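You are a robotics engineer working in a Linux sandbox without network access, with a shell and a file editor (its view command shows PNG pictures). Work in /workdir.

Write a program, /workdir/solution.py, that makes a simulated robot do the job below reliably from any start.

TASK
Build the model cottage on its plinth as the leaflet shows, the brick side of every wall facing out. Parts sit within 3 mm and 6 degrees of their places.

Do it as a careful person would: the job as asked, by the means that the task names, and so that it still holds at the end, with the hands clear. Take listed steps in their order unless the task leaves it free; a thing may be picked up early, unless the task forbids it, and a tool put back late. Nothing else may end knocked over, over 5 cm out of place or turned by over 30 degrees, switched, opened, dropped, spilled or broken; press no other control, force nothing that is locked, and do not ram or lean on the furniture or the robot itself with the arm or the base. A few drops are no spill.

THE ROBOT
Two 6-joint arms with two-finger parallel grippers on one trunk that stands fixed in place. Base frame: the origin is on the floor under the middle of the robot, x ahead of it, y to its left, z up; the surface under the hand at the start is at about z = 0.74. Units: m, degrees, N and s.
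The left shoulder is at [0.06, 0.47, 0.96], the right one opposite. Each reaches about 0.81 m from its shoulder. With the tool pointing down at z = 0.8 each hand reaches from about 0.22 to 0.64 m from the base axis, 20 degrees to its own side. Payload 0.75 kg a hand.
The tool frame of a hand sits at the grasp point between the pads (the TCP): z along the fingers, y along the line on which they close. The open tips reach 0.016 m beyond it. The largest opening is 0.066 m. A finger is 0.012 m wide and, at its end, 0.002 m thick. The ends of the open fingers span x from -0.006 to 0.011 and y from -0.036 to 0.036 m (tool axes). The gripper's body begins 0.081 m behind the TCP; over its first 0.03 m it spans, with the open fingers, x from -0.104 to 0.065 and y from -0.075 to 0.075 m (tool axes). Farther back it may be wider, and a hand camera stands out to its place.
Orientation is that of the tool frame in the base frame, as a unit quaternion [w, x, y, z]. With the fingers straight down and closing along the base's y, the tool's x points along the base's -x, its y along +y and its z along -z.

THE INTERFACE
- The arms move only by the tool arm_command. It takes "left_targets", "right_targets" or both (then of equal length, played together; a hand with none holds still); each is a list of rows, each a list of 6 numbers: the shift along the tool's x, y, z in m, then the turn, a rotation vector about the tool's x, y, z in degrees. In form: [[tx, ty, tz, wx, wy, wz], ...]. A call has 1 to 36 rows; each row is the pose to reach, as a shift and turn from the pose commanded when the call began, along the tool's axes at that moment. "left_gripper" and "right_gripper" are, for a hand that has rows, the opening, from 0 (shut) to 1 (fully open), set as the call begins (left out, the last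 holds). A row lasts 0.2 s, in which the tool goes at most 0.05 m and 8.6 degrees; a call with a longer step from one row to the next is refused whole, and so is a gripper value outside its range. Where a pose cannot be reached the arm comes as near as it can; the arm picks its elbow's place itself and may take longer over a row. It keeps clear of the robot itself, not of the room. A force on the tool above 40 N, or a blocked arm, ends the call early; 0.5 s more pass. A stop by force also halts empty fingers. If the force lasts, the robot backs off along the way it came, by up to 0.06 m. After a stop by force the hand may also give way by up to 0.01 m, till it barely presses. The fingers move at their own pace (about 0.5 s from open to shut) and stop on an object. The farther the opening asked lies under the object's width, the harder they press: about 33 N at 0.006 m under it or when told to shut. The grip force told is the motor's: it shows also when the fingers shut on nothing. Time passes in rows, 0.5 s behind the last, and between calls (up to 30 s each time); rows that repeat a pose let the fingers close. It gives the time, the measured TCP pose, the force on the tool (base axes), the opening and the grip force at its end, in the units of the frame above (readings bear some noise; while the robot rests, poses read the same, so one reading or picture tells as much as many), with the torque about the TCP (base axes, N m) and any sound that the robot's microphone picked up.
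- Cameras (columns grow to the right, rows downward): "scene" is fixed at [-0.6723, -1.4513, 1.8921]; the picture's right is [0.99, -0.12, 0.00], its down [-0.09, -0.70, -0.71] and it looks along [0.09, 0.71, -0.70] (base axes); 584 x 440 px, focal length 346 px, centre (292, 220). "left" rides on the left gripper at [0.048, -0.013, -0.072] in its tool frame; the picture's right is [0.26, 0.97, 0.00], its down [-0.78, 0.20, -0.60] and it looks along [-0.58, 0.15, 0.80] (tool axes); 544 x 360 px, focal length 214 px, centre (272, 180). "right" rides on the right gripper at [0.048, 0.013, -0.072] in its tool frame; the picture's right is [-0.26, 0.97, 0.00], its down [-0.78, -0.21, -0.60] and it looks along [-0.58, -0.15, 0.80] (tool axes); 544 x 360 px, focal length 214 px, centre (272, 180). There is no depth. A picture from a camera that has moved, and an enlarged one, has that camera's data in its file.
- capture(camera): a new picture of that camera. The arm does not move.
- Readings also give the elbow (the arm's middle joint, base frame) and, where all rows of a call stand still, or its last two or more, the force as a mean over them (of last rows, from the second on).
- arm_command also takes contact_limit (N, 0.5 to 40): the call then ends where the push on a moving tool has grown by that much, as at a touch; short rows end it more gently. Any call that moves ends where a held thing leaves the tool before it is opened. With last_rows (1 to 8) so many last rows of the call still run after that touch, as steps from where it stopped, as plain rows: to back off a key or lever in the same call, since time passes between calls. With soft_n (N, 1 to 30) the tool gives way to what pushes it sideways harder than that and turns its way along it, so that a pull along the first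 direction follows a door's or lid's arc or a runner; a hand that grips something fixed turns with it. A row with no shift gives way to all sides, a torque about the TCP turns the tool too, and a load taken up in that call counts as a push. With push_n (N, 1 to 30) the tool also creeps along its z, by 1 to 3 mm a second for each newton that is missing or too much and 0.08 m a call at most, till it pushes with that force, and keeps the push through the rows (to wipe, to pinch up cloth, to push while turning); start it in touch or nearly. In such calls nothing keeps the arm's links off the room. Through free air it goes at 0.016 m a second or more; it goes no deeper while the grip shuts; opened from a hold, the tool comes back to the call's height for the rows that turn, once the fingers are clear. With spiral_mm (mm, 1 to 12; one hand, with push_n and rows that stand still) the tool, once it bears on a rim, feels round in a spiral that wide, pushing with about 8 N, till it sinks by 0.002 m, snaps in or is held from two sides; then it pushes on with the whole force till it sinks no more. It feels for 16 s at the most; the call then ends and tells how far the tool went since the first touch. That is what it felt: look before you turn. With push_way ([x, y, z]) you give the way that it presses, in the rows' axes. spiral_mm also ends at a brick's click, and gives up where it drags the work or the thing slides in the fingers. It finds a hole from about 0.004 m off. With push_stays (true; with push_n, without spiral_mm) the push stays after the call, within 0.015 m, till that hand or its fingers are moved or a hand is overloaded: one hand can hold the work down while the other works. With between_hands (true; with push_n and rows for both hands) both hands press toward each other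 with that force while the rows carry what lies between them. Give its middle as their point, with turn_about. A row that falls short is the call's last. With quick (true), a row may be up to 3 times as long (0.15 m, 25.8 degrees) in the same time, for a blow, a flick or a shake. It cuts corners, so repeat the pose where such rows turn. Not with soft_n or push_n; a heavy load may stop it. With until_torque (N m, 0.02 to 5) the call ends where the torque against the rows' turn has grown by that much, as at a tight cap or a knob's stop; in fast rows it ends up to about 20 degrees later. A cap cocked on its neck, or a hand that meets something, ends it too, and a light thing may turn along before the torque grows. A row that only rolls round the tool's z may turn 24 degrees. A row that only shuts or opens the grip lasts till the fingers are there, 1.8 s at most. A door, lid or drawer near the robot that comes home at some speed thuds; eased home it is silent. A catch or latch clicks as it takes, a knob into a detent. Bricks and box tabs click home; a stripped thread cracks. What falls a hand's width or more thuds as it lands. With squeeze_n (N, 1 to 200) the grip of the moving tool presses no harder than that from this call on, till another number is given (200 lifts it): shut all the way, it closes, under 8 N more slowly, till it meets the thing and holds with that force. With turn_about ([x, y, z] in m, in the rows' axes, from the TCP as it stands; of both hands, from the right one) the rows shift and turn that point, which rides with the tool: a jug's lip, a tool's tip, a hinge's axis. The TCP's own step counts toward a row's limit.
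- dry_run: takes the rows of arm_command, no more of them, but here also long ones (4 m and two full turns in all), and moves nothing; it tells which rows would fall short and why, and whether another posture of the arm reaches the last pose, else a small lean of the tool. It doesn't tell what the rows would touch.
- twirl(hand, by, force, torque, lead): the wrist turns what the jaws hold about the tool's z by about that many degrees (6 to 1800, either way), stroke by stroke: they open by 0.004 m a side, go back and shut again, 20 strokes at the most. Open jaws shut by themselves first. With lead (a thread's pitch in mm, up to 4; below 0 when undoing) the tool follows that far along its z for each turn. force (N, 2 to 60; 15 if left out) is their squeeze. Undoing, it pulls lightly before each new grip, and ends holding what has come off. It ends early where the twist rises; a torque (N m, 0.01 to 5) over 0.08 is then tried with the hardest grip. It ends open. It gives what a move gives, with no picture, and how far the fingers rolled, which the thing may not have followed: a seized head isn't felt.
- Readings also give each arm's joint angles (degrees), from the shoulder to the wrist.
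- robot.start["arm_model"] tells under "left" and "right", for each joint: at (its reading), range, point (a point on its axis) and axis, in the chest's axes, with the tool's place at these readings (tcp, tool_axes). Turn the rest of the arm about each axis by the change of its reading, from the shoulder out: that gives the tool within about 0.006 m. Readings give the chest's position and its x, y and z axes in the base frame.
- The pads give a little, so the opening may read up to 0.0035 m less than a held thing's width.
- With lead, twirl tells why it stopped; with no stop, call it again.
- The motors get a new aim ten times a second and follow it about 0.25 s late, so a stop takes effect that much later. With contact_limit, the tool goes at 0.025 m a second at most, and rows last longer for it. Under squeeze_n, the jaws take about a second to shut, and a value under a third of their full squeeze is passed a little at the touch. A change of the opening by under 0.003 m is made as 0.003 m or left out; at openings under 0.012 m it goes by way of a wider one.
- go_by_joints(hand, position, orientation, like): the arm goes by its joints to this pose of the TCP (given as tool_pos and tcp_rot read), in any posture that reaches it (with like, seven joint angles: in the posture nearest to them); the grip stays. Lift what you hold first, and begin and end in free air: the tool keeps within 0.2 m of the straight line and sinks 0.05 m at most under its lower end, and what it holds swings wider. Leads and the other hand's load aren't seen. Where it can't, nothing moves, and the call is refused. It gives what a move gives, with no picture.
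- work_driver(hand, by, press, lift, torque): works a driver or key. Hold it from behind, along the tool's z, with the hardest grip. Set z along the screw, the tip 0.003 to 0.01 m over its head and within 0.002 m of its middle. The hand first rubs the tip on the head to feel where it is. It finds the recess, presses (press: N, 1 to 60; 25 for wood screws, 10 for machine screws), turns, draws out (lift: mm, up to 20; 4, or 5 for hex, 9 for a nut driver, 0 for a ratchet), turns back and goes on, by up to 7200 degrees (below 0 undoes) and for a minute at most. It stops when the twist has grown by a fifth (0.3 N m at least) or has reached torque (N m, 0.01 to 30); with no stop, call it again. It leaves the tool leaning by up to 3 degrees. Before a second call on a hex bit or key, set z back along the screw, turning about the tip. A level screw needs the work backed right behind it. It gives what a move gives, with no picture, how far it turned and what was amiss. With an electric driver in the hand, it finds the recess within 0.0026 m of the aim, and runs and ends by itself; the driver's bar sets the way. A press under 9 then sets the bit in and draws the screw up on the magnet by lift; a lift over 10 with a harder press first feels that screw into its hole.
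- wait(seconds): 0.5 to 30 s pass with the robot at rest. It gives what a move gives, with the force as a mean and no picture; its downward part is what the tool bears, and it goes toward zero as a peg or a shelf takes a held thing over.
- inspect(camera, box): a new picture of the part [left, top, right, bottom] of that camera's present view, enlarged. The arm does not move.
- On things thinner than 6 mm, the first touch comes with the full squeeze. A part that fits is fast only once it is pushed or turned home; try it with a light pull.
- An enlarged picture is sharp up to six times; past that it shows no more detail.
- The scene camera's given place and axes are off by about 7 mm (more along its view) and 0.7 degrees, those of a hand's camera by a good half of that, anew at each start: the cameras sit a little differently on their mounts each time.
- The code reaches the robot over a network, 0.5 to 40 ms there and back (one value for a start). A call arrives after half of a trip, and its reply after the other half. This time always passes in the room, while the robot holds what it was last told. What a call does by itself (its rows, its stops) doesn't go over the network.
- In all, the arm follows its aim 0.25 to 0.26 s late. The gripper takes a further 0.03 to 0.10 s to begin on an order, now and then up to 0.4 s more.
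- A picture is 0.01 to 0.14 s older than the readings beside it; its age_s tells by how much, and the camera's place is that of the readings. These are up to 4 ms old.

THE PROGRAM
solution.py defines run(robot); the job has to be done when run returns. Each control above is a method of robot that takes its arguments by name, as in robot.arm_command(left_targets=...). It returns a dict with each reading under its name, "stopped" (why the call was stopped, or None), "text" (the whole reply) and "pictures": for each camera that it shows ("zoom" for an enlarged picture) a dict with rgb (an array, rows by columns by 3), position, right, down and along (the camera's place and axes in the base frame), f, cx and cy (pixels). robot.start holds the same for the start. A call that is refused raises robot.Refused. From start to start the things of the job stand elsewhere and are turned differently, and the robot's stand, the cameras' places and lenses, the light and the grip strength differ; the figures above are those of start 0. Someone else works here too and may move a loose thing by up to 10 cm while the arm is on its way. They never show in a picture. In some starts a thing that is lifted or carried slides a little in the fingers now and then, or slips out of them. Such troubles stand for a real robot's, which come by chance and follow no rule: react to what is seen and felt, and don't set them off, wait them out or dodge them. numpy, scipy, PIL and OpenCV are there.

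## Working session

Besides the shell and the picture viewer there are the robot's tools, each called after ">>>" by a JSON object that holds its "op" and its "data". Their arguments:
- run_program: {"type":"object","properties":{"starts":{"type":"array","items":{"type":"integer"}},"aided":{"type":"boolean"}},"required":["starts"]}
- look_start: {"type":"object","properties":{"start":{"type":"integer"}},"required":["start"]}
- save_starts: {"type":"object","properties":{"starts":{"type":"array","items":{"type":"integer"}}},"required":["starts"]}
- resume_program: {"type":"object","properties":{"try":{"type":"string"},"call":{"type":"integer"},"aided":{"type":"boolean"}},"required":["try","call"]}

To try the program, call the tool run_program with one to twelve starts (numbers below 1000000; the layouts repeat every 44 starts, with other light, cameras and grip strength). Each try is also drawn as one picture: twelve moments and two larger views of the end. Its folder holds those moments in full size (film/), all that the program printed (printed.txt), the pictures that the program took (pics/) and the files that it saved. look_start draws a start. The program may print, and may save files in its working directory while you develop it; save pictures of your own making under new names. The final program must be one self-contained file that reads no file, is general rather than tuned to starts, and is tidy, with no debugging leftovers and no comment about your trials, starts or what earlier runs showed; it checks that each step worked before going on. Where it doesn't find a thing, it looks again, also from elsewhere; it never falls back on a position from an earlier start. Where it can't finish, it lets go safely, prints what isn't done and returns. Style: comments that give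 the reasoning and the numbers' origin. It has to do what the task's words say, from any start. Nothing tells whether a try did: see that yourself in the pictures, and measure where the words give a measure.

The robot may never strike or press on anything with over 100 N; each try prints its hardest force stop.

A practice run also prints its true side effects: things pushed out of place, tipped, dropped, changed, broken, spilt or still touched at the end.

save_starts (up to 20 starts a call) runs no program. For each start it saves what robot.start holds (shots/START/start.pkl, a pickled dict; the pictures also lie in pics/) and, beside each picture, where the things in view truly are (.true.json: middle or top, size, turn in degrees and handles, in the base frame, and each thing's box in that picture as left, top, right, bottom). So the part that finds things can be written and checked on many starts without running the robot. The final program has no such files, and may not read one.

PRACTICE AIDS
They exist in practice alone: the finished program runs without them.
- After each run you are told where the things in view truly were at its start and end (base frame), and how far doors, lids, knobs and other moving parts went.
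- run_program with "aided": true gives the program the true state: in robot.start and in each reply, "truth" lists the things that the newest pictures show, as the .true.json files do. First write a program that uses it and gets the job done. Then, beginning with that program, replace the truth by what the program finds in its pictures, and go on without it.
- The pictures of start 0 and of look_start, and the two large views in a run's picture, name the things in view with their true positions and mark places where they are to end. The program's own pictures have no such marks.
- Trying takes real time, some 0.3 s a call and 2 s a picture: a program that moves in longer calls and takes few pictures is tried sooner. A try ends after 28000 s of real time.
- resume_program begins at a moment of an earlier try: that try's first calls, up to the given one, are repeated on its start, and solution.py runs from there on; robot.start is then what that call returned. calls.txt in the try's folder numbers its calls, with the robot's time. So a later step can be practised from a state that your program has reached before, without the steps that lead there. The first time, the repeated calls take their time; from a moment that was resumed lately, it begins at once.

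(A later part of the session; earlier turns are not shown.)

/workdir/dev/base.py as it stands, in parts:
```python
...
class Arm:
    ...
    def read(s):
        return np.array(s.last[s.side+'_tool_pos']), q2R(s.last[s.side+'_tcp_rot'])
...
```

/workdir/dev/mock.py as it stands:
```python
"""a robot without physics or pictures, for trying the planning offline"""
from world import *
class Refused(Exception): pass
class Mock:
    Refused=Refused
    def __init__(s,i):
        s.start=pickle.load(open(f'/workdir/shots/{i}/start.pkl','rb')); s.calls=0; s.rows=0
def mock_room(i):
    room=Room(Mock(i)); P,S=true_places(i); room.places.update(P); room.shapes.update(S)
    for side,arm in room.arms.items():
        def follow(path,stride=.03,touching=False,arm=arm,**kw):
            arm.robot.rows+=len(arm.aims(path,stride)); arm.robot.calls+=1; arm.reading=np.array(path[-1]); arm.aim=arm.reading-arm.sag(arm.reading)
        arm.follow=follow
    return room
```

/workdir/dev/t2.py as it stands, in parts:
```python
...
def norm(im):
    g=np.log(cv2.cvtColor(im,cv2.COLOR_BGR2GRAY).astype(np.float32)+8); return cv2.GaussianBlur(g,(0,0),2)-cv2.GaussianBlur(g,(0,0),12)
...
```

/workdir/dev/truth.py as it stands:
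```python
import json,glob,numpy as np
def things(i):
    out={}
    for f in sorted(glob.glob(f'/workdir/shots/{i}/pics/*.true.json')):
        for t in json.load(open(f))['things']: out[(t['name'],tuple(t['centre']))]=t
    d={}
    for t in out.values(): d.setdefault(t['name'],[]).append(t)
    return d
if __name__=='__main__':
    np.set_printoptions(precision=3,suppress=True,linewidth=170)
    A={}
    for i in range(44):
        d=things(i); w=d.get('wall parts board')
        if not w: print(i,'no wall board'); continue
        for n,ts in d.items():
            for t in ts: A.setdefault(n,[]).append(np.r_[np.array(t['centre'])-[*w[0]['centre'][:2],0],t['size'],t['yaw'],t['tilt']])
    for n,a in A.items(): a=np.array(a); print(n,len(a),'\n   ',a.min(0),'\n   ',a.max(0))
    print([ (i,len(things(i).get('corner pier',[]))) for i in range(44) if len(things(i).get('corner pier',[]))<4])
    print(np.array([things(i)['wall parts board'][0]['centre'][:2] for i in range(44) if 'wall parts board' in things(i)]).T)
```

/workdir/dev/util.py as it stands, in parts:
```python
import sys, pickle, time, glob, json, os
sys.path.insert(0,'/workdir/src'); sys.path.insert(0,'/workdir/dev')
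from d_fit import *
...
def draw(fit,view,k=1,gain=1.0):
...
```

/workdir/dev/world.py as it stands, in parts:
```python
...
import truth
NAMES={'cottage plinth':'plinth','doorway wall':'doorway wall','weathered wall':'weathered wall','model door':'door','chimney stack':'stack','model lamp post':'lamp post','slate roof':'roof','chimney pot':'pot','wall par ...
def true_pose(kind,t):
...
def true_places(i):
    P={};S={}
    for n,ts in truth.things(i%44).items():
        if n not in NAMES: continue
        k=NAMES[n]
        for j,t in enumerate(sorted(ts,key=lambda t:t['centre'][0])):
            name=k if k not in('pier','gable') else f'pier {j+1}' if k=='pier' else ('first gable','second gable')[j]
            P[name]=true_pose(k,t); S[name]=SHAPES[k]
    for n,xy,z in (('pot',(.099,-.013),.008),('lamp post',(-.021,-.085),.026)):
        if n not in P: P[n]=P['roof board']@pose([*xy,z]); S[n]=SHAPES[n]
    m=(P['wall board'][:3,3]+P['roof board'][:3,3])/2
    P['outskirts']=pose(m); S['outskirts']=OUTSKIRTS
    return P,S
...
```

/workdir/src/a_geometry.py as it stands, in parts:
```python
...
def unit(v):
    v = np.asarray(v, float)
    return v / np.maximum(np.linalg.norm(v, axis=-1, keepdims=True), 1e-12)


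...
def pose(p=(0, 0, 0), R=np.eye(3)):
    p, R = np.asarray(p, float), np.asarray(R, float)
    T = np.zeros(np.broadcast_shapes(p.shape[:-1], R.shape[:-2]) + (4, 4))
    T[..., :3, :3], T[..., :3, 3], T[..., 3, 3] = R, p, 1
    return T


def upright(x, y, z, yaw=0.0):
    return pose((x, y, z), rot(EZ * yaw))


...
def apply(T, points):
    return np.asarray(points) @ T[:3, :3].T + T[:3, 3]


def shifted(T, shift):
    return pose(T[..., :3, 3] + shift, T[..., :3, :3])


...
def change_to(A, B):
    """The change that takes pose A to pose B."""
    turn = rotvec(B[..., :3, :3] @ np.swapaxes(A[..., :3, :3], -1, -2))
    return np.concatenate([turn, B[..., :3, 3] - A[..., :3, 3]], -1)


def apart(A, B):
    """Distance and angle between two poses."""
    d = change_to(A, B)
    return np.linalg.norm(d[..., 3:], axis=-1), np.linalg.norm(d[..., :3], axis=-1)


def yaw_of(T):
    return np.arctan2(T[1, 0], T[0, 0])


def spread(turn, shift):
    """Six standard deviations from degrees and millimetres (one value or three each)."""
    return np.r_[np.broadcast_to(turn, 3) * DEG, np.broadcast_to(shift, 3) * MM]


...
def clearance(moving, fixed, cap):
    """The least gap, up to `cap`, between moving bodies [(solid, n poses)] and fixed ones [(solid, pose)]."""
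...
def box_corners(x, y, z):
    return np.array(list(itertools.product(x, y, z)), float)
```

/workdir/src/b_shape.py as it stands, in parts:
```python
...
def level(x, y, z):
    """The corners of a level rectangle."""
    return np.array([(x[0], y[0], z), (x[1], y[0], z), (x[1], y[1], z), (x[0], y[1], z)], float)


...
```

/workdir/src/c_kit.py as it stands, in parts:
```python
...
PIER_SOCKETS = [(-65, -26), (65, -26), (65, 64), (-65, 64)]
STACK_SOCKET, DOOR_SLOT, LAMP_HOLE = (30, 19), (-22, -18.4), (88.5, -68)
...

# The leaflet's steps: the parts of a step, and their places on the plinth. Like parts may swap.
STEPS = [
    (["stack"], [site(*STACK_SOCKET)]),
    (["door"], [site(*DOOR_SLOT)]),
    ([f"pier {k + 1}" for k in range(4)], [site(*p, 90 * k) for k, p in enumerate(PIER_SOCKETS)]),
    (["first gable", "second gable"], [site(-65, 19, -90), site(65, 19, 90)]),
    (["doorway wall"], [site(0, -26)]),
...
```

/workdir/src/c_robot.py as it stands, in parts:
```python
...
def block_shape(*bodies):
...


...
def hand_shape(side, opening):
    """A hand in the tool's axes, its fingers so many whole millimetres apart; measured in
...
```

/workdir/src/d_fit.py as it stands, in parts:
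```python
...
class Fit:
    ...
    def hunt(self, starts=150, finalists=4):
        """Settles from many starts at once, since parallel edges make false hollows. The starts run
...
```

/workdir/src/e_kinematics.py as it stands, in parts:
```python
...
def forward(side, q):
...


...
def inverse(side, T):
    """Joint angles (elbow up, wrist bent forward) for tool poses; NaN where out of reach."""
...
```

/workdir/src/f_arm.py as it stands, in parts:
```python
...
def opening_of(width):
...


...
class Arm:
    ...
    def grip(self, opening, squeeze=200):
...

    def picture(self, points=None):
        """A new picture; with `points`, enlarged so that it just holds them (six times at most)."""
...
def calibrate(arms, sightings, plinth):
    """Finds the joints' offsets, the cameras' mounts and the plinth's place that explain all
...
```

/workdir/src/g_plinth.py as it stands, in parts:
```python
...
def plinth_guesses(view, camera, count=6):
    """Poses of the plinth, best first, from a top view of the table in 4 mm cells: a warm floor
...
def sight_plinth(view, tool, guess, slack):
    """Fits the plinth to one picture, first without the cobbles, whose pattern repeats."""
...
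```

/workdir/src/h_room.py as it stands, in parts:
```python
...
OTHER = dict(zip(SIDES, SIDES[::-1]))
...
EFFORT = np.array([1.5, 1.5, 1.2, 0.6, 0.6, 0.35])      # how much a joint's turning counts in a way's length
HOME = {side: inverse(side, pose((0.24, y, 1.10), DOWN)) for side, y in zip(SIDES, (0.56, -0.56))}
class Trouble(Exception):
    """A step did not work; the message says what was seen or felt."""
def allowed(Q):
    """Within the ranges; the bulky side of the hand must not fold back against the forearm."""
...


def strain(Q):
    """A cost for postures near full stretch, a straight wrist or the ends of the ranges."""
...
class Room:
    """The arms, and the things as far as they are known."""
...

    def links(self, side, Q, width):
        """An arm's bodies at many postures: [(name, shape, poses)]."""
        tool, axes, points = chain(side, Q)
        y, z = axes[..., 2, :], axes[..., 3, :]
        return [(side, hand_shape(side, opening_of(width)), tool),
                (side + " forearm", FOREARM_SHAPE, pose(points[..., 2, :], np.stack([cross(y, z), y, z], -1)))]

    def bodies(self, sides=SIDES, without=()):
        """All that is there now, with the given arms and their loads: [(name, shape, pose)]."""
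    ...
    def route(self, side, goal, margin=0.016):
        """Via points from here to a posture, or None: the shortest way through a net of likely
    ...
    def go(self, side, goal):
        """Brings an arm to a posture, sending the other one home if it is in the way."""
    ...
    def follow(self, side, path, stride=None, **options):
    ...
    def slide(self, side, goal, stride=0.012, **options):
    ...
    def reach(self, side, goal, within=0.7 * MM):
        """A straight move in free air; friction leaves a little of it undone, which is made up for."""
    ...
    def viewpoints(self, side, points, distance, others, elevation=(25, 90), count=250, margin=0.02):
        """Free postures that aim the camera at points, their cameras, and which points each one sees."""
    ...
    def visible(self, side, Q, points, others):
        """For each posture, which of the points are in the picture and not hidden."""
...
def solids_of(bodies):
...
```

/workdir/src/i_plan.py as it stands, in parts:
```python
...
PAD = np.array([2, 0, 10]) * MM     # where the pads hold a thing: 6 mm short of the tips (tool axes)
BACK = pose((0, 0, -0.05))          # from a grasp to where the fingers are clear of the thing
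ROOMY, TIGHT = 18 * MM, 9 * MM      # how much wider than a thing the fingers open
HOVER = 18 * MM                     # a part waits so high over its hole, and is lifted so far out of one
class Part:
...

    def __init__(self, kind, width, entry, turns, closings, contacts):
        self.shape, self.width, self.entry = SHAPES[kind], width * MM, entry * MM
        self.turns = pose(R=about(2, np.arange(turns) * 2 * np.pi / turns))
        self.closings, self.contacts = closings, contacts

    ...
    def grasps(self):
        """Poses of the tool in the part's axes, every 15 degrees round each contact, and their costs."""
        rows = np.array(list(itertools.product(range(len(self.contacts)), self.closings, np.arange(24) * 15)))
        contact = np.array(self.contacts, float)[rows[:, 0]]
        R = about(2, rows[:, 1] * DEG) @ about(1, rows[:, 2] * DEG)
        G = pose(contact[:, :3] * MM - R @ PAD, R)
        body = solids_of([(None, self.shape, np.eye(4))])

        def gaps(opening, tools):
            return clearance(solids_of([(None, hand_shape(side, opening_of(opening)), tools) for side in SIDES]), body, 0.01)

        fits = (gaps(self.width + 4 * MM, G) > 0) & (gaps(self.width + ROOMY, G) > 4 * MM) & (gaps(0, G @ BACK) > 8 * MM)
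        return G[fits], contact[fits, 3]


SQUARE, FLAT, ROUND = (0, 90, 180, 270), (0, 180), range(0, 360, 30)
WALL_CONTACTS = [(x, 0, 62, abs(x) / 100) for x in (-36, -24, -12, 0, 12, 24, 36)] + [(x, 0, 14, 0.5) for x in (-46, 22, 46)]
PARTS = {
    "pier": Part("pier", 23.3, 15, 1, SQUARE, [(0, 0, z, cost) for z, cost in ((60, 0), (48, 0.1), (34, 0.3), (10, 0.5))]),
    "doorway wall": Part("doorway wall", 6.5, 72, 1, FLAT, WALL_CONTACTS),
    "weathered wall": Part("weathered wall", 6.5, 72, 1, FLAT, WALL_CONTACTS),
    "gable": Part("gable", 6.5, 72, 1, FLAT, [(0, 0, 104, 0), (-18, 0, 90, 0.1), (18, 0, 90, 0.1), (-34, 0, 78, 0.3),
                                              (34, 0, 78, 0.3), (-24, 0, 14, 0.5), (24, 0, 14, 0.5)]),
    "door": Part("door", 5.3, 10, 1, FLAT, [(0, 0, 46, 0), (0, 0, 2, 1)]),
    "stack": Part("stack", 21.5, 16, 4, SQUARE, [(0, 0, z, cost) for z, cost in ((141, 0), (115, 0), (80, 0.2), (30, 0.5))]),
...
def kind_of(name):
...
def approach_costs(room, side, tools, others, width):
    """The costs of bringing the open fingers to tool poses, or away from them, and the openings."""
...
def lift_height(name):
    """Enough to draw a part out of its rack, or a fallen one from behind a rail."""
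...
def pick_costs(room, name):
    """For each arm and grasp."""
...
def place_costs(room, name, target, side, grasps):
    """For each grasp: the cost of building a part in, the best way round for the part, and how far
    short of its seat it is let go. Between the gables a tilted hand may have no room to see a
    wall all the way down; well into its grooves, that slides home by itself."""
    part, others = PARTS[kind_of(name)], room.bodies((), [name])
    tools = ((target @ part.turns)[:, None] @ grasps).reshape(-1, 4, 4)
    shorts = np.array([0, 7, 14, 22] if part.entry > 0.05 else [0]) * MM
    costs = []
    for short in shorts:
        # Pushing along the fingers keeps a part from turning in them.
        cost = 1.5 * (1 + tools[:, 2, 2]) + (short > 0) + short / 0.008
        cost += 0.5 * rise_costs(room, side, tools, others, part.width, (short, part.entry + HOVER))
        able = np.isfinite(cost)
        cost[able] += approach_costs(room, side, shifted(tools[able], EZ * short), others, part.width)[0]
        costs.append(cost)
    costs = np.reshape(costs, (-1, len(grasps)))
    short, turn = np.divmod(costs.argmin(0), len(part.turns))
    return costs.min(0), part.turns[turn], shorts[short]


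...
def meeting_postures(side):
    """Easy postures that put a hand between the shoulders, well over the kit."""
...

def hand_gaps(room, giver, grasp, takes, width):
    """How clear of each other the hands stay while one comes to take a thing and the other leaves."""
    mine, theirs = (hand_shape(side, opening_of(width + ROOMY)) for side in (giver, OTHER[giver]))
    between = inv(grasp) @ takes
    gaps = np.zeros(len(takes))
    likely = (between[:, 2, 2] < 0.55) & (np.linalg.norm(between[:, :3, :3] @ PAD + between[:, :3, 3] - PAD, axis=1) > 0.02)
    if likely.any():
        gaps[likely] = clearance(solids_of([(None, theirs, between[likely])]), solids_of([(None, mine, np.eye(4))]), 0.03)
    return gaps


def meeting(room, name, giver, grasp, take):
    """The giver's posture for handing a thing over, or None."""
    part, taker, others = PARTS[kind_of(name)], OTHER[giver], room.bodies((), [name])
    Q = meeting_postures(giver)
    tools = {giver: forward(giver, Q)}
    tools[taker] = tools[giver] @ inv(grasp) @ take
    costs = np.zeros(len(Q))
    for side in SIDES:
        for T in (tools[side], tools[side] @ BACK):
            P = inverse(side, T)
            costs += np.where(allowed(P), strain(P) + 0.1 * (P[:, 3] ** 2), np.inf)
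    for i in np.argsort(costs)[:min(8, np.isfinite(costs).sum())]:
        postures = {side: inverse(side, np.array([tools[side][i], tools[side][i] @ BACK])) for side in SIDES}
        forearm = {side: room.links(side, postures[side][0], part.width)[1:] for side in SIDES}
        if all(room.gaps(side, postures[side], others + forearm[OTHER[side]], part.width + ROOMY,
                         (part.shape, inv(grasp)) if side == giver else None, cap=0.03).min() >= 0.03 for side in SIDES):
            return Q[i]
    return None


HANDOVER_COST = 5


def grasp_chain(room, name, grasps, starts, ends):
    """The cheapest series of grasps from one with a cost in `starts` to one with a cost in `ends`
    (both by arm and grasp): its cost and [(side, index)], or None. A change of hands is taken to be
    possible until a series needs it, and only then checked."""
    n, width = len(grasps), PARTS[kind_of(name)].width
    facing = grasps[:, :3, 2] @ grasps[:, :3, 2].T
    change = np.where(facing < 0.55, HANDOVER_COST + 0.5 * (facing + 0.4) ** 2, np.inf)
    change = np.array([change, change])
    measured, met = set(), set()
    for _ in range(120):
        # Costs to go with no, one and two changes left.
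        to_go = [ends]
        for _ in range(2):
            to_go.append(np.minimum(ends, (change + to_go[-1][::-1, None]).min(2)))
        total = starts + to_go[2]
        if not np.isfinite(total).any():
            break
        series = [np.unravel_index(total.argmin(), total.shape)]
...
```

```bash
cd /workdir; python - <<'E'
s=open('src/i_plan.py').read()
s=s[:s.index('def hand_gaps')]+'''def meeting(room, name, giver, grasp, take):
    """The giver's posture for handing a thing over, or None."""
    part, taker, others = PARTS[kind_of(name)], OTHER[giver], room.bodies((), [name])
    Q = meeting_postures(giver)
    tools = {giver: forward(giver, Q)}
    tools[taker] = tools[giver] @ inv(grasp) @ take
    costs = np.zeros(len(Q))
    for side in SIDES:
        for T in (tools[side], tools[side] @ BACK):
            P = inverse(side, T)
            costs += np.where(allowed(P), strain(P) + 0.1 * (P[:, 3] ** 2), np.inf)
    for i in np.argsort(costs)[:min(8, np.isfinite(costs).sum())]:
        postures = {side: inverse(side, np.array([tools[side][i], tools[side][i] @ BACK])) for side in SIDES}
        forearm = {side: room.links(side, postures[side][0], part.width)[1:] for side in SIDES}
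        if all(room.gaps(side, postures[side], others + forearm[OTHER[side]], part.width + ROOMY,
                         (part.shape, inv(grasp)) if side == giver else None, cap=0.03).min() >= 0.03 for side in SIDES):
            return Q[i]
    return None


HANDOVER_COST = 5


def handover_costs(giver, grasps, takes, width):
    """For each grasp of the giver and each of the taker; infinite where the open hands come within 7 mm."""
    mine, theirs = (hand_shape(side, opening_of(width + TIGHT + 3 * MM)) for side in (giver, OTHER[giver]))
    between = inv(grasps)[:, None] @ takes
    gaps, facing = np.zeros(between.shape[:2]), between[..., 2, 2]
    likely = np.argwhere((facing < 0.55) & (np.linalg.norm(between[..., :3, :3] @ PAD + between[..., :3, 3] - PAD, axis=2) > 0.02))
    for first in range(0, len(likely), 1500):
        pairs = tuple(likely[first:first + 1500].T)
        gaps[pairs] = clearance(solids_of([(None, theirs, between[pairs])]), solids_of([(None, mine, np.eye(4))]), 0.02)
    return np.where(gaps > 7 * MM, HANDOVER_COST + 0.5 * (facing + 0.4) ** 2 + 4 * (1 - gaps / 0.02) ** 2, np.inf)


def cheapest(costs, count):
    """The indices of the least of some costs, without the infinite ones."""
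    order = np.argsort(costs, axis=None)[:min(count, np.isfinite(costs).sum())]
    return order if costs.ndim == 1 else np.transpose(np.unravel_index(order, costs.shape))


def handover_series(room, name, starts, ends, limit):
    """The cheapest series [(side, grasp)] with one or two changes of hands that costs less than
    `limit`, or None. starts: side -> (grasps, costs); ends: side -> costs of the part's grasps."""
    part, found = PARTS[kind_of(name)], None
    grasps = part.grasps[0]
    for changes, (giver, (firsts, first_costs)) in itertools.product((1, 2), starts.items()):
        taker = OTHER[giver]
        last = taker if changes == 1 else giver
        a, c = cheapest(first_costs, 80), cheapest(ends[last], 80)
        if not len(a) or not len(c) or first_costs[a[0]] + changes * HANDOVER_COST + ends[last][c[0]] >= limit:
            continue
        b = c if changes == 1 else np.flatnonzero(np.isclose(np.sin(4 * np.arccos(np.clip(grasps[:, 2, 2], -1, 1))), 0))
        given = first_costs[a, None] + handover_costs(giver, firsts[a], grasps[b], part.width)
        if changes == 1:
            total = given + ends[taker][c]
            choices = [(total[i, k], [(giver, firsts[a[i]]), (taker, grasps[c[k]])]) for i, k in cheapest(total, 10)]
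        else:
            total = given.min(0)[:, None] + handover_costs(taker, grasps[b], grasps[c], part.width) + ends[giver][c]
            choices = [(total[j, k], [(giver, firsts[a[given[:, j].argmin()]]), (taker, grasps[b[j]]), (giver, grasps[c[k]])])
                       for j, k in cheapest(total, 10)]
        for cost, series in choices:
            if cost < limit and all(meeting(room, name, side, grasp, take) is not None
                                    for (side, grasp), (_, take) in zip(series, series[1:])):
                limit, found = cost, series
    return found


def plan(room, names, sites):
    """Which of some like parts goes to the first of their sites, and by what series of grasps."""
    grasps = PARTS[kind_of(names[0])].grasps[0]
    picks = [pick_costs(room, name) for name in names]
    ends = [np.array([place_costs(room, names[0], room.places["plinth"] @ site, side, grasps)[0] for side in SIDES])
            for site in sites]
    # Each site should get a part that needs no change of hands, and the first one a part that can be had now.
    guess = np.array([[min((pick + end).min(), pick.min() + end.min() + HANDOVER_COST + 2, 100 if k == 0 else 30)
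                       for k, end in enumerate(ends)] for pick in picks])
    orders = sorted(itertools.permutations(range(len(names))), key=lambda order: guess[order, range(len(order))].sum())
    for i in dict.fromkeys(order[0] for order in orders):
        direct = picks[i] + ends[0]
        series = handover_series(room, names[i], {side: (grasps, costs) for side, costs in zip(SIDES, picks[i])},
                                 dict(zip(SIDES, ends[0])), direct.min())
        series = series or [(SIDES[arm], grasps[k]) for arm, k in cheapest(direct, 1)]
        if series:
            return names[i], series
    raise Trouble("no arm can both take it and build it in")
'''
s=s.replace('''    def __init__(self, kind, width, entry, turns, closings, contacts):''','''    def __init__(self, kind, width, entry, turns, closings, contacts, step=15):''')
s=s.replace("self.closings, self.contacts = closings, contacts","self.closings, self.contacts, self.step = closings, contacts, step")
s=s.replace("every 15 degrees round","every `step` degrees round").replace("np.arange(24) * 15)))","np.arange(0, 360, self.step))))")
s=s.replace("contact = np.array(self.contacts, float)[rows[:, 0]]","contact = np.array(self.contacts, float)[rows[:, 0].astype(int)]")
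s=s.replace("for x in (-36, -24, -12, 0, 12, 24, 36)]","for x in range(-48, 49, 6)]").replace("(x, 0, 62, abs","(x, 0, 63, abs")
s=s.replace("FLAT, WALL_CONTACTS)","FLAT, WALL_CONTACTS, 7.5)")
s=s.replace("((60, 0), (48, 0.1), (34, 0.3), (10, 0.5))])","((61, 0), (48, 0.1), (30, 0.3), (10, 0.5))], 9)")
s=s.replace("[(0, 0, 46, 0), (0, 0, 2, 1)])","[(0, 0, 47, 0), (0, 0, 2, 1)], 7.5)")
s=s.replace("[0, 7, 14, 22] if part.entry > 0.05","[0, 8, 16, 24, 32, 40, 48] if part.entry > 0.05").replace("short / 0.008","short / 0.015")
s=s.replace("        costs.append(cost)\n","        costs.append(cost)\n        if cost.min() < 1.5 and len(grasps) > 1:\n            break\n")
open('src/i_plan.py','w').write(s)
s=open('src/c_kit.py').read()
s=s.replace('''    (["stack"], [site(*STACK_SOCKET)]),
    (["door"], [site(*DOOR_SLOT)]),
''','''    (["door"], [site(*DOOR_SLOT)]),
    (["stack"], [site(*STACK_SOCKET)]),
''').replace("[site(*p, 90 * k) for k, p in enumerate(PIER_SOCKETS)]","[site(*PIER_SOCKETS[k], 90 * k) for k in (2, 3, 1, 0)]")
s=s.replace("Like parts may swap.","Like parts may swap.\n# Door and stack are one step there; the door comes first, as the stack would be in the hand's way.\n# For the same reason the back piers come before the front ones.")
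open('src/c_kit.py','w').write(s)
E
cat > dev/t22.py <<'E'
from mock import *
from i_plan import *
t=time.time(); print({k:len(p.grasps[0]) for k,p in PARTS.items()},time.time()-t)
for i in map(int,sys.argv[1:]):
    room=mock_room(i); line=f'{i:2d} '; t0=time.time()
    for names,sites in STEPS:
        names=[n for n in names if n in room.places]; sites=list(sites)[:len(names)]
        while names:
            T=room.places['plinth']@sites[0]
            try: n,series=plan(room,names,sites)
            except Trouble:
                n=names[0]; G=PARTS[kind_of(n)].grasps[0]
                line+=f"{n[:4]}:FAIL({pick_costs(room,n).min():.0f},{min(place_costs(room,n,T,s,G)[0].min() for s in SIDES):.0f}) "
            else:
                side,g=series[-1]; c,turn,sh=(x[0] for x in place_costs(room,n,T,side,g[None])); T=T@turn; tilt=np.arccos(-(T@g)[2,2].clip(-1,1))/DEG
                line+=f"{n[:2]}:{''.join(s[0] for s,_ in series).upper()}{tilt:.0f}{'^%d'%(sh*1e3) if sh else ''}{'/%.0f'%c if c>2.5 else ''} "
            room.places[n]=T; names.remove(n); sites.pop(0)
    print(line,f'{time.time()-t0:.0f}s',flush=True)
E
cd dev; (OMP_NUM_THREADS=1 python t22.py $(seq 0 21) > /tmp/a.txt &  OMP_NUM_THREADS=1 python t22.py $(seq 22 43) > /tmp/b.txt; wait); cat /tmp/a.txt /tmp/b.txt
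```

```text
{'pier': 500, 'doorway wall': 862, 'weathered wall': 862, 'gable': 164, 'door': 148, 'stack': 248, 'lamp post': 504, 'pot': 288, 'roof': 85} 1.6886017322540283
 0 do:R7 st:R15 pi:LR54/3 pi:L18 pi:LR63 pi:L9 fi:L30 se:LR60 do:L30 we:L38^8 ro:R30 la:R0 po:R15  10s
 1 do:R0 st:R0 pi:LR9 pi:L27 pi:LR18 pi:LRL9 fi:L15 se:LR45 do:L30 we:L45^16/4 ro:R15 la:R0 po:R0  13s
 2 do:L30 st:R30 pi:LR18 pi:L0 pi:L18 pi:L0 fi:L0 se:L45 do:L30 we:L15 ro:R15 la:R0 po:R30  11s
 3 do:R15 st:R30 pi:LR18 pi:L9 pi:L54 pi:L0 fi:L15 se:L45 do:L30 we:L30 ro:R30 la:R0 po:R30  10s
 4 do:R15 st:R15 pi:LR18 pi:L18 pi:L36 pi:L63 fi:L15 se:L45 do:L30 we:L38^8/3 ro:R30 la:R0 po:R15  8s
 5 do:L30 st:R30 pi:LR27 pi:L9 pi:L18 pi:L0 fi:L0 se:L45 do:L30 we:L15 ro:R30 la:R0 po:R30  7s
 6 do:R15 st:R15 pi:R36 pi:LR54 pi:LR63 pi:LR27 fi:LR45 se:LR75 do:L60^48/6 we:LR45^48/5 ro:R15 la:R0 po:R30  5s
 7 do:R7 st:R15 pi:LR18 pi:L0 pi:LR18 pi:L0 fi:L0 se:L45 do:L30 we:L23 ro:R30 la:R0 po:R15  10s
 8 do:R15 st:R15 pi:RLR18 pi:L18 pi:L27 pi:L9 fi:L15 se:L45 do:L30 we:L30 ro:R30 la:R0 po:R15  10s
 9 do:L15 st:R45 pi:LR36 pi:L0 pi:L27 pi:L0 fi:L0 se:L45 do:L30 we:L15 ro:R30 la:R0 po:R45  9s
10 do:R7 st:R15 pi:RLR18 pi:L36 pi:L54 pi:L9 fi:L30 se:L60/3 do:L30 we:L45^48/5 ro:R15 la:R0 po:R15  10s
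11 do:R15 st:R15 pi:RLR18 pi:L27 pi:L27 pi:L0 fi:L15 se:L45 do:L30 we:L38^8/3 ro:R30 la:R0 po:R30  10s
12 do:L52 st:R75 pier:FAIL(1,inf) pi:L27 pi:LR81/4 pi:L9 fi:L30 se:L60 do:L30 we:L52^48/5 ro:R60/3 la:R15 po:R45  5s
13 do:L30 st:R30 pi:LR54/3 pi:L0 pi:L18 pi:L0 fi:L0 se:L45 do:L30 we:L15 ro:R30 la:R0 po:R30  9s
14 do:R0 st:R0 pi:LR9 pi:L27 pi:L45/3 pi:L0 fi:L15 se:LR45 do:L30 we:L45^40/5 ro:R15 la:R0 po:R0  11s
15 do:R8 st:R15 pi:LR18 pi:L18 pi:L45 pi:L0 fi:L15 se:L45 do:L30 we:L23 ro:R30 la:R0 po:R15  8s
16 do:R15 st:R30 pi:RLR18 pi:L36 pi:LR72 pier:FAIL(inf,0) fi:L30 se:LR60 do:L38^8/3 we:LR30^40/4 ro:R30 la:R0 po:R15  8s
17 do:L15 st:R45 pier:FAIL(0,inf) pi:L0 pi:L36 pi:L0 fi:L0 se:L45 do:L30 we:L15 ro:R45 la:R15 po:R45  9s
18 do:R15 st:R30 pi:LR18 pi:L9 pi:L45 pi:L0 fi:L15 se:L60/3 do:L30 we:L22 ro:R15 la:R0 po:R30  10s
19 do:R23 st:R30 pi:RLR45 pi:L54 pi:LR63 pi:L27 fi:L30 se:LR75 do:L38^8/3 we:LR45^48/5 ro:R30 la:R0 po:R30  8s
20 do:R15 st:R30 pi:LR18 pi:L9 pi:LRL45 pi:L0 fi:L15 se:L60/3 do:L30 we:L22 ro:R30 la:R0 po:R15  8s
21 do:R15 st:R15 pi:LR18 pi:L18 pi:L54 pi:L0 fi:L15 se:L60 do:L30 we:L45^16/3 ro:R30 la:R0 po:R15  6s
{'pier': 500, 'doorway wall': 862, 'weathered wall': 862, 'gable': 164, 'door': 148, 'stack': 248, 'lamp post': 504, 'pot': 288, 'roof': 85} 1.9085330963134766
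22 do:R30/4 st:R45 pier:FAIL(0,inf) pi:L54 pi:LR81 pi:L36 fi:L30 se:LR75 do:L38 we:L52^48/6 ro:R45 la:R0 po:R45  6s
23 do:R7 st:R15 pi:RLR18 pi:L27 pi:LR45/3 pi:L9 fi:L30 se:LR60 do:L30 we:L38^40/4 ro:R30 la:R0 po:R15  9s
24 do:R15 st:R15 pi:RLR18 pi:L0 pi:L18 pier:FAIL(inf,0) fi:L0 se:L45 do:L30 we:L15 ro:R30 la:R0 po:R15  11s
25 do:L30 st:R30 pi:LR18 pi:L0 pi:L18 pi:L0 fi:L0 se:L45 do:L30 we:L23 ro:R15 la:R0 po:R30  9s
26 do:L38 st:R30 pier:FAIL(0,0) pi:L9 pi:L18 pi:L18 fi:L0 se:L45 do:L30 we:L23 ro:R30 la:R0 po:R30  10s
27 do:R0 st:R15 pi:RLR18 pi:L27 pi:R45 pi:L27 fi:L30 se:LR45 do:L30 we:L38^40/4 ro:R0 la:R15 po:R0  9s
28 do:R8 st:R15 pi:LR18 pi:L9 pi:L27 pi:L0 fi:L0 se:L45 do:L30 we:L23 ro:R30 la:R0 po:R15  10s
29 do:R0 st:R0 pi:LR45 pi:L27 pi:LR63 pi:L18 fi:L45 se:LR60 do:L30 we:L45^32/4 ro:R15 la:R0 po:R15  7s
30 do:R15 st:R30 pi:RLR18 pi:L9 pi:L45 pi:L0 fi:L15 se:L60/3 do:L30 we:L22 ro:R30 la:R0 po:R15  7s
31 do:L15 st:R45 pi:LR54 pi:L0 pi:L18 pi:L0 fi:L0 se:L45 do:L30 we:L15 ro:R45 la:R15 po:R45  8s
32 do:L22 st:R30 pi:LR27 pi:L0 pi:L18 pi:L0 fi:L0 se:L45 do:L30 we:L15 ro:R30 la:R0 po:R30  10s
33 do:R23 st:R30 pi:RLR27 pi:L54 pi:LR63 pi:LRL18 fi:L30 se:LR60 do:L30 we:L52^48/6 ro:R15 la:R0 po:R30  8s
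34 do:R8 st:R15 pi:LR18 pi:L27 pi:L45 pi:L36 fi:L30 se:L60 do:L30 we:L45^48/5 ro:R15 la:R0 po:R15  10s
35 do:R0 st:R0 pi:LR9 pi:L45 pi:LR9 pi:L18 fi:L45 se:LR60 do:L38^8/3 we:L45^48/5 ro:R0 la:R15 po:R0  10s
36 do:R30 st:R45 pi:RLR45 pi:LRL54 pi:LR72 pi:L27 fi:L30 se:LR75 do:L45^40/5 we:LR52^48/5 ro:R30 la:R0 po:R30  5s
37 do:R15 st:R15 pi:R36 pi:R54 pi:LR63/3 pi:LR81/4 fi:LR45 se:LR75 do:L52^48/5 we:LR45^48/5 ro:R15 la:R0 po:R30  6s
38 do:R15 st:R15 pi:LR18 pi:L18 pi:L45 pi:L0 fi:L15 se:L60 do:L30 we:L30 ro:R30 la:R0 po:R15  10s
39 do:R7 st:R15 pi:LR18 pi:L27 pi:LR63 pier:FAIL(inf,0) fi:L30 se:LR60 do:L30 we:L45^40/5 ro:R30 la:R0 po:R15  6s
40 do:R8 st:R15 pi:LR18 pi:R45 pi:R63 pier:FAIL(inf,0) fi:L45 se:LR60 do:L45^40/5 we:LR30^40/4 ro:R15 la:R0 po:R15  6s
41 do:L38 st:R30 pi:LR18 pi:L18 pi:L27 pi:L0 fi:L15 se:L45 do:L30 we:L30 ro:R15 la:R0 po:R30  6s
42 do:R15 st:R30 pi:LR18 pi:L9 pi:L36 pi:L18 fi:L15 se:L45 do:L30 we:L30 ro:R30 la:R0 po:R30  7s
43 do:R0 st:R0 pi:LR9 pi:R27 pi:RLR9 pi:L18 fi:L30 se:LR60 do:L38^8/3 we:RLR7 ro:R0 la:R15 po:R0  7s
```

```bash
cd /workdir; cat > src/j_look.py <<'E'
from i_plan import *  # DEV
from g_plinth import *  # DEV
from devlog import *  # DEV

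# ----------------------------------------------------------------------------
# Measuring known things with the hands' cameras
# ----------------------------------------------------------------------------
BASES = ("plinth", "wall board", "roof board")
HAND_SLACK = spread(0.4, 2)                         # what calibration leaves of a hand's error
BASE_SLACK = spread((0.05, 0.05, 0.4), (1.5, 1.5, 0.2))
REST_SLACK = spread(1, 0.7)                         # of a thing that has been measured and left alone
GRIP_SLACK = spread((1.2, 4, 1.2), (2.5, 0.6, 2.5))     # tool axes: the pads fix only what they close on
SEEN = 0.45     # a fit that is right has a support of 0.6 and more, a wrong one mostly under 0.4


def real(bodies):
    """Without the margins that are only kept clear of."""
    return [body for body in bodies if body[0] not in ("surroundings", "outskirts", "unknown")]


def middle_of(room, name):
    return apply(room.pose_of(name), room.shapes[name].middle)


def measure(room, views, name, slack, landmarks=(), guess=None):
    """Fits a thing, the hands and some landmarks round it to pictures taken just now."""
    bodies = real(room.bodies())
    poses, priors = {n: T for n, _, T in bodies}, {}
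    for side in {view.frame for view in views} | {s for s in room.held if room.held[s][0] == name}:
        priors[side] = None, forward(side, room.arms[side].q), HAND_SLACK
    for other in landmarks:
        base = room.bases.get(other)
        priors[other] = ((base, inv(poses[base]) @ poses[other], REST_SLACK) if base else
                         (None, poses[other], BASE_SLACK if other in BASES else REST_SLACK))
    poses[name] = poses[name] if guess is None else guess
    parent = room.holder(name) or room.bases.get(name)
    if parent in SIDES:     # the slack is given in the tool's axes
        turn = np.kron(np.eye(2), (inv(poses[name]) @ poses[parent])[:3, :3])
        slack = np.sqrt(turn ** 2 @ slack ** 2)
    priors[name] = parent, inv(poses[parent]) @ poses[name] if parent else poses[name], slack
    return Fit(views, poses, priors, {n: shape for n, shape, _ in bodies}, [name, *landmarks], 250).hunt()


def adopt(room, fit):
    """Takes over what a fit found; what rests on a board or the plinth goes with it."""
    for name, base in room.bases.items():
        if base in fit.priors and name not in fit.priors and name in room.places:
            room.places[name] = fit.poses[base] @ inv(room.places[base]) @ room.places[name]
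    for name in fit.priors:
        T, side = fit.poses[name], room.holder(name)
        if name in SIDES:
            room.arms[name].bias = T @ inv(forward(name, room.arms[name].q))
        elif side:
            room.held[side] = name, inv(fit.poses[side]) @ T
        else:
            room.places[name] = upright(T[0, 3], T[1, 3], room.places[name][2, 3], yaw_of(T)) if name in BASES else T


def look(room, sides, name, slack, landmarks=(), also=np.zeros((0, 3))):
    """Measures a thing with the cameras as they stand; tells whether it was where it is expected."""
    T, shape = room.pose_of(name), room.shapes[name]
    around = apply(T, shape.middle + (shape.bounds.corners - shape.middle) * (1 + 0.015 / np.ptp(shape.corners, axis=0) * 2))
    views = [room.arms[side].picture(np.r_[around, also]) for side in sides]
    for factor in (1, 3):
        fit = measure(room, views, name, slack * factor, landmarks)
        support, count = fit.support(name)
        note_fit(room, fit, name)  # DEV
        if support > SEEN and count >= 12:
            adopt(room, fit)
            return True
    return False


def watch(room, side, shape, T, ground, others):
    """Brings a camera to where it sees the most of a thing at T and of some points round it."""
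    patches = shape.patches[RANDOM.permutation(len(shape.patches))[:50]]
    points, normals = apply(T, patches[:, :3]), patches[:, 3:6] @ T[:3, :3].T
    Q, cameras, _ = room.viewpoints(side, np.r_[points, ground], (0.19, 0.33), others, (12, 55), margin=0.025)
    if not len(Q):
        raise Trouble("no place for the other hand to watch from")
    free = room.visible(side, Q, np.r_[points + 0.002 * normals, ground], real(others))
    sight = cameras[:, None, :3, 3] - points
    shown = (free[:, :len(points)] * np.sqrt(np.maximum((unit(sight) * normals).sum(2), 0)) / np.linalg.norm(sight, axis=2)).mean(1)
    score = (np.log(shown + 1e-3) + 0.5 * np.log(free[:, len(points):].mean(1) + 0.05) - 0.3 * strain(Q)
             - 0.05 * np.linalg.norm((Q - room.arms[side].q) * EFFORT, axis=1))
    for q in Q[np.argsort(-score)[:5]]:
        way = room.route(side, q)
        if way is not None:
            room.arms[side].bias = np.eye(4)
            return room.follow(side, way)
    raise Trouble("no way for the other hand to a place to watch from")
E
cat > src/l_build.py <<'E'
from j_look import *  # DEV

# ----------------------------------------------------------------------------
# Taking, handing over and building in
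# ----------------------------------------------------------------------------


def neighbours(room, name, within=0.1, count=3):
    """The nearest things at rest and the board under them, as landmarks."""
    away = {other: np.linalg.norm(middle_of(room, other) - middle_of(room, name))
            for other, _, _ in real(room.bodies((), [name, *BASES]))}
    near = [other for other in sorted(away, key=away.get)[:count] if away[other] < within]
    return near + list({room.bases[n] for n in near + [name] if n in room.bases})


def check_grip(room, side, name):
    # The pads give, and the opening reads 1 to 2 mm less than the width.
    width = room.arms[side].width
    if not -3.6 * MM < width - PARTS[kind_of(name)].width < 1.5 * MM:
        raise Trouble(f"the {side} hand's opening reads {width / MM:.1f} mm, which is not the {name}")


def close_on(room, side, name, grasp, sides, slack, landmarks=()):
    """From before a thing: measures it, goes to it and shuts the fingers."""
    arm = room.arms[side]
    for _ in range(3):
        if not look(room, sides, name, slack, landmarks):
            raise Trouble(f"the {name} is not where it was")
        tool = room.pose_of(name) @ grasp
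        distance, angle = apart(arm.tool, tool @ BACK)
        if distance < 9 * MM and angle < 5 * DEG:
            break
        room.slide(side, tool @ BACK)
    room.slide(side, tool @ pose(0.55 * BACK[:3, 3]))
    room.reach(side, tool @ pose(0.55 * BACK[:3, 3]), 1.5 * MM)
    room.slide(side, tool, 0.008)
    if apart(arm.tool, tool)[0] > 4 * MM:
        raise Trouble(f"the {side} hand met something on its way to the {name}")
    room.reach(side, tool, 1.3 * MM)
    note("close", name, change_to(tool, arm.tool) / spread(1, 1), arm.force)  # DEV
    arm.grip(0)
    check_grip(room, side, name)


def pick(room, name, side, grasp):
    arm, part = room.arms[side], PARTS[kind_of(name)]
    tool = room.places[name] @ grasp
    arm.grip(approach_costs(room, side, tool[None], room.bodies((), [name]), part.width)[1][0])
    room.go(side, inverse(side, tool @ BACK))
    close_on(room, side, name, grasp, [side], spread(2, 2), neighbours(room, name))
    room.held[side] = name, inv(grasp)
    room.places.pop(name)
    room.bases.pop(name, None)
    room.slide(side, shifted(arm.tool, EZ * lift_height(name)), 0.008, touching=True)
    note("lifted", name, arm.width, arm.force)  # DEV
    check_grip(room, side, name)


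def hand_over(room, name, giver, take):
    taker, part = OTHER[giver], PARTS[kind_of(name)]
    grasp = inv(room.held[giver][1])
    posture = meeting(room, name, giver, grasp, take)
    if posture is None:
        raise Trouble(f"the hands cannot meet with the {name}")
    room.go(giver, posture)
    room.arms[taker].grip(part.width + TIGHT + 3 * MM)
    room.go(taker, inverse(taker, room.pose_of(name) @ take @ BACK))
    close_on(room, taker, name, take, SIDES, GRIP_SLACK)
    note("both hold", room.arms[giver].force, room.arms[taker].force)  # DEV
    room.arms[giver].grip(part.width + TIGHT + 3 * MM)
    room.held = {taker: (name, inv(take))}
    room.slide(giver, room.arms[giver].tool @ BACK)
    check_grip(room, taker, name)


def miss(part, T, target):
    """How far the lower end of a part at T lies beside the way into its place, and its angle to it."""
    low = part.shape.bounds.corners[part.shape.bounds.corners[:, 2] < part.shape.middle[2]]
    return np.linalg.norm((apply(T, low) - apply(target, low))[:, :2], axis=1).max(), apart(T, target)[1]


def insert(room, name, side, site):
    """Builds in the part that a hand holds, while the other hand's camera watches."""
    arm, part, watcher = room.arms[side], PARTS[kind_of(name)], OTHER[side]

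    def placing():
        grasp = inv(room.held[side][1])
        cost, turn, short = (x[0] for x in place_costs(room, name, room.places["plinth"] @ site, side, grasp[None]))
        return grasp, cost, turn, short

    grasp, _, turn, short = placing()
    site = site @ turn

    def target(height=0.0):
        return shifted(room.places["plinth"] @ site, EZ * height)

    def tool(height):
        return target(height) @ inv(room.held[side][1])

    room.go(side, inverse(side, tool(part.entry + HOVER)))
    way = np.array([tool(part.entry + HOVER), tool(part.entry), tool(short), tool(short) @ BACK])
    others = room.bodies(()) + [body for q in inverse(side, way) for body in room.links(side, q, part.width + ROOMY)]
    ground = apply(room.places["plinth"], np.clip(site[:3, 3] + RANDOM.normal(size=(30, 3)) * 0.04,
                                                  (-0.1, -0.08, 0.002), (0.1, 0.08, 0.002)))
    watch(room, watcher, part.shape, target(part.entry), ground, others)
    near = [n for n, base in room.bases.items() if base == "plinth"]
    landmarks = ["plinth"] + sorted(near, key=lambda n: np.linalg.norm(room.places[n][:3, 3] - site[:3, 3] @ room.places["plinth"][:3, :3].T - room.places["plinth"][:3, 3]))[:3]
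    around = apply(target(), box_corners((-0.035, 0.035), (-0.035, 0.035), (-site[2, 3] * (site[2, 3] < 0.1),)))

    over = part.entry + 4 * MM
    for attempt in range(8):
        if not look(room, SIDES, name, GRIP_SLACK, landmarks, around):
            raise Trouble(f"the {name} is not seen in the hand")
        beside, angle = miss(part, room.pose_of(name), target())
        note("hover", name, round(beside / MM, 2), round(angle / DEG, 2), change_to(target(over), room.pose_of(name)) / spread(1, 1))  # DEV
        if attempt == 0 or beside > (0.9 + 0.15 * attempt) * MM or angle > 1.5 * DEG:
            room.reach(side, shifted(tool(over), EZ * 6 * MM * (beside > 3 * MM)), 3 * MM)
            room.reach(side, tool(over))
            continue
        # The arm is soft: aiming 6 mm into a rim presses with 15 N at most, and shows as a shortfall.
        inside = tool(part.entry - 6 * MM)
        room.slide(side, inside, 0.003, touching=True)
        note("entry", change_to(inside, arm.tool) / spread(1, 1), arm.force)  # DEV
        if arm.tool[2, 3] - inside[2, 3] < 3 * MM:
            break
        room.slide(side, tool(over), touching=True)
        room.reach(side, tool(over))
    else:
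        raise Trouble(f"the {name} does not go into its place")
    grasp, cost, _, short = placing()
    room.slide(side, tool(short - 0.5 * MM), 0.005, touching=True)
    note("seat", cost, short, change_to(tool(short), arm.tool) / spread(1, 1), arm.force)  # DEV
    arm.grip(approach_costs(room, side, arm.tool[None], room.bodies((), [name]), part.width)[1][0])
    del room.held[side]
    room.places[name], room.bases[name] = target(), "plinth"
    room.slide(side, arm.tool @ BACK)
    seen = look(room, SIDES, name, spread(2, 1.5), landmarks, around)
    note("built", name, seen, change_to(target(), room.places[name]) / spread(1, 1))  # DEV


def build(room, names, sites):
    name, series = plan(room, names, sites)
    note("plan", name, [(s, (apply(g, PAD) / MM).round(), g[:3, 2]) for s, g in series])  # DEV
    pick(room, name, *series[0])
    for (giver, _), (_, take) in zip(series, series[1:]):
        hand_over(room, name, giver, take)
    insert(room, name, series[-1][0], sites[0])
    return name
E
cat > dev/devlog.py <<'E'
"""development logging"""
import os, time, pickle, numpy as np, cv2
np.set_printoptions(precision=2,suppress=True,linewidth=200,legacy='1.25')
COUNT=[0]; T0=time.time()
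def note(*a):
    with open('log.txt','a') as f: print(f'[{time.time()-T0:4.0f} {time.process_time():4.0f}]',*a,file=f)
def note_fit(room,fit,name):
    from util import draw, change_to, spread
    COUNT[0]+=1; k=COUNT[0]
    note(f'  fit{k}',name,[(v.frame[0],round(fit.support(name,v.frame)[0],2),fit.support(name,v.frame)[1]) for v in fit.views],
         {n[:7]:round(fit.support(n)[0],2) for n in fit.traced if n!=name},'moved',change_to(room.pose_of(name),fit.poses[name])/spread(1,1))
    os.makedirs('fits',exist_ok=True)
    cv2.imwrite(f'fits/{k:03d}.jpg',np.hstack([draw(fit,v,gain=1.3) if v.rgb.shape[:2]==(360,544) else cv2.resize(draw(fit,v,gain=1.3),(544,360)) for v in fit.views]))
E
python - <<'E'
s=open('/workdir/src/h_room.py').read()
s=s.replace('''    def links(self''','''    def holder(self, name):
        return next((side for side in self.held if self.held[side][0] == name), None)

    def pose_of(self, name):
        side = self.holder(name)
        return self.arms[side].tool @ self.held[side][1] if side else self.places[name]

    def links(self''')
open('/workdir/src/h_room.py','w').write(s)
E
cat > solution.py <<'E'
import os; os.environ['OMP_NUM_THREADS']='1'
import sys; sys.path.insert(0,'/workdir/dev')
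from world import *
from l_build import *
def calib(room,plinth):
    arms=room.arms; corners=np.array(level((-.11,.11),(-.09,.09),0)); SS=[]
    room.places['unknown']=np.eye(4); room.shapes['unknown']=block_shape(box_corners((200,900),(-700,700),(700,915)))
    for side in SIDES: room.go(side,HOME[side])
    for side in SIDES:
        arm=arms[side]; pts=apply(plinth,np.r_[corners*.8,[[0,0,0]]])
        Q,cams,vis=room.viewpoints(side,pts,(.25,.42),room.bodies([OTHER[side]]),(30,90),400,0.03)
        Q=Q[room.visible(side,Q,pts,[]).sum(1)>=4]
        ch=[np.argmin(abs(Q-arm.q).max(1))]
        while len(ch)<8: ch.append(np.argmax(np.min([np.linalg.norm((Q-Q[c])*[2,2,2,1,1.5,.6],axis=1) for c in ch],0)))
        n=0
        while ch:
            c=min(ch,key=lambda c:abs(Q[c]-arm.q).max()); ch.remove(c); room.go(side,Q[c])
            v=arm.picture(apply(plinth,corners*(1.4 if n<2 else 1))); f=sight_plinth(v,arm.tool,plinth,spread(3,15))
            if f.support('plinth')[0]<0.6:
                f=max((sight_plinth(v,arm.tool,g,spread(5,25)) for g in plinth_guesses(v,arm.tool@arm.mount)),key=lambda f:f.support('plinth')[0])
            if f.support('plinth')[0]>0.58:
                n+=1; SS.append((side,arm.reading,inv(arm.tool@arm.mount)@f.poses['plinth'],f.cov)); plinth,mis=calibrate(arms,SS,plinth)
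        room.go(side,HOME[side])
    note('calib',mis.round(1)); del room.places['unknown']
    return plinth
def run(robot):
    start=int(os.getcwd().split('start')[-1]); P,S=true_places(start)
    room=Room(robot); room.places.update(P); room.shapes.update(S)
    plinth=calib(room,P['plinth']); D=plinth@inv(P['plinth']); note('plinth off',change_to(P['plinth'],plinth)/spread(1,1))
    for n in P: room.places[n]=D@P[n]
    for n in P:
        if n not in BASES and n!='outskirts': room.bases[n]='wall board' if kind_of(n) in('pier','gable','doorway wall','weathered wall') else 'roof board'
    for names,sites in STEPS:
        names,sites=list(names),list(sites)
        while names:
            names.remove(build(room,names,sites)); sites.pop(0)
    for side in SIDES: room.go(side,HOME[side])
E
python -c "
import sys; sys.path.insert(0,'dev')
import solution"; cd dev; python - <<'E'
import truth
for i in range(44):
    p=truth.things(i).get('corner pier',[])
    if len(p)==4 and all(t['tilt']<3 for t in p): print(i,end=' ')
E
```

```text
0 8 11 13 23 29 30 31 36 
```

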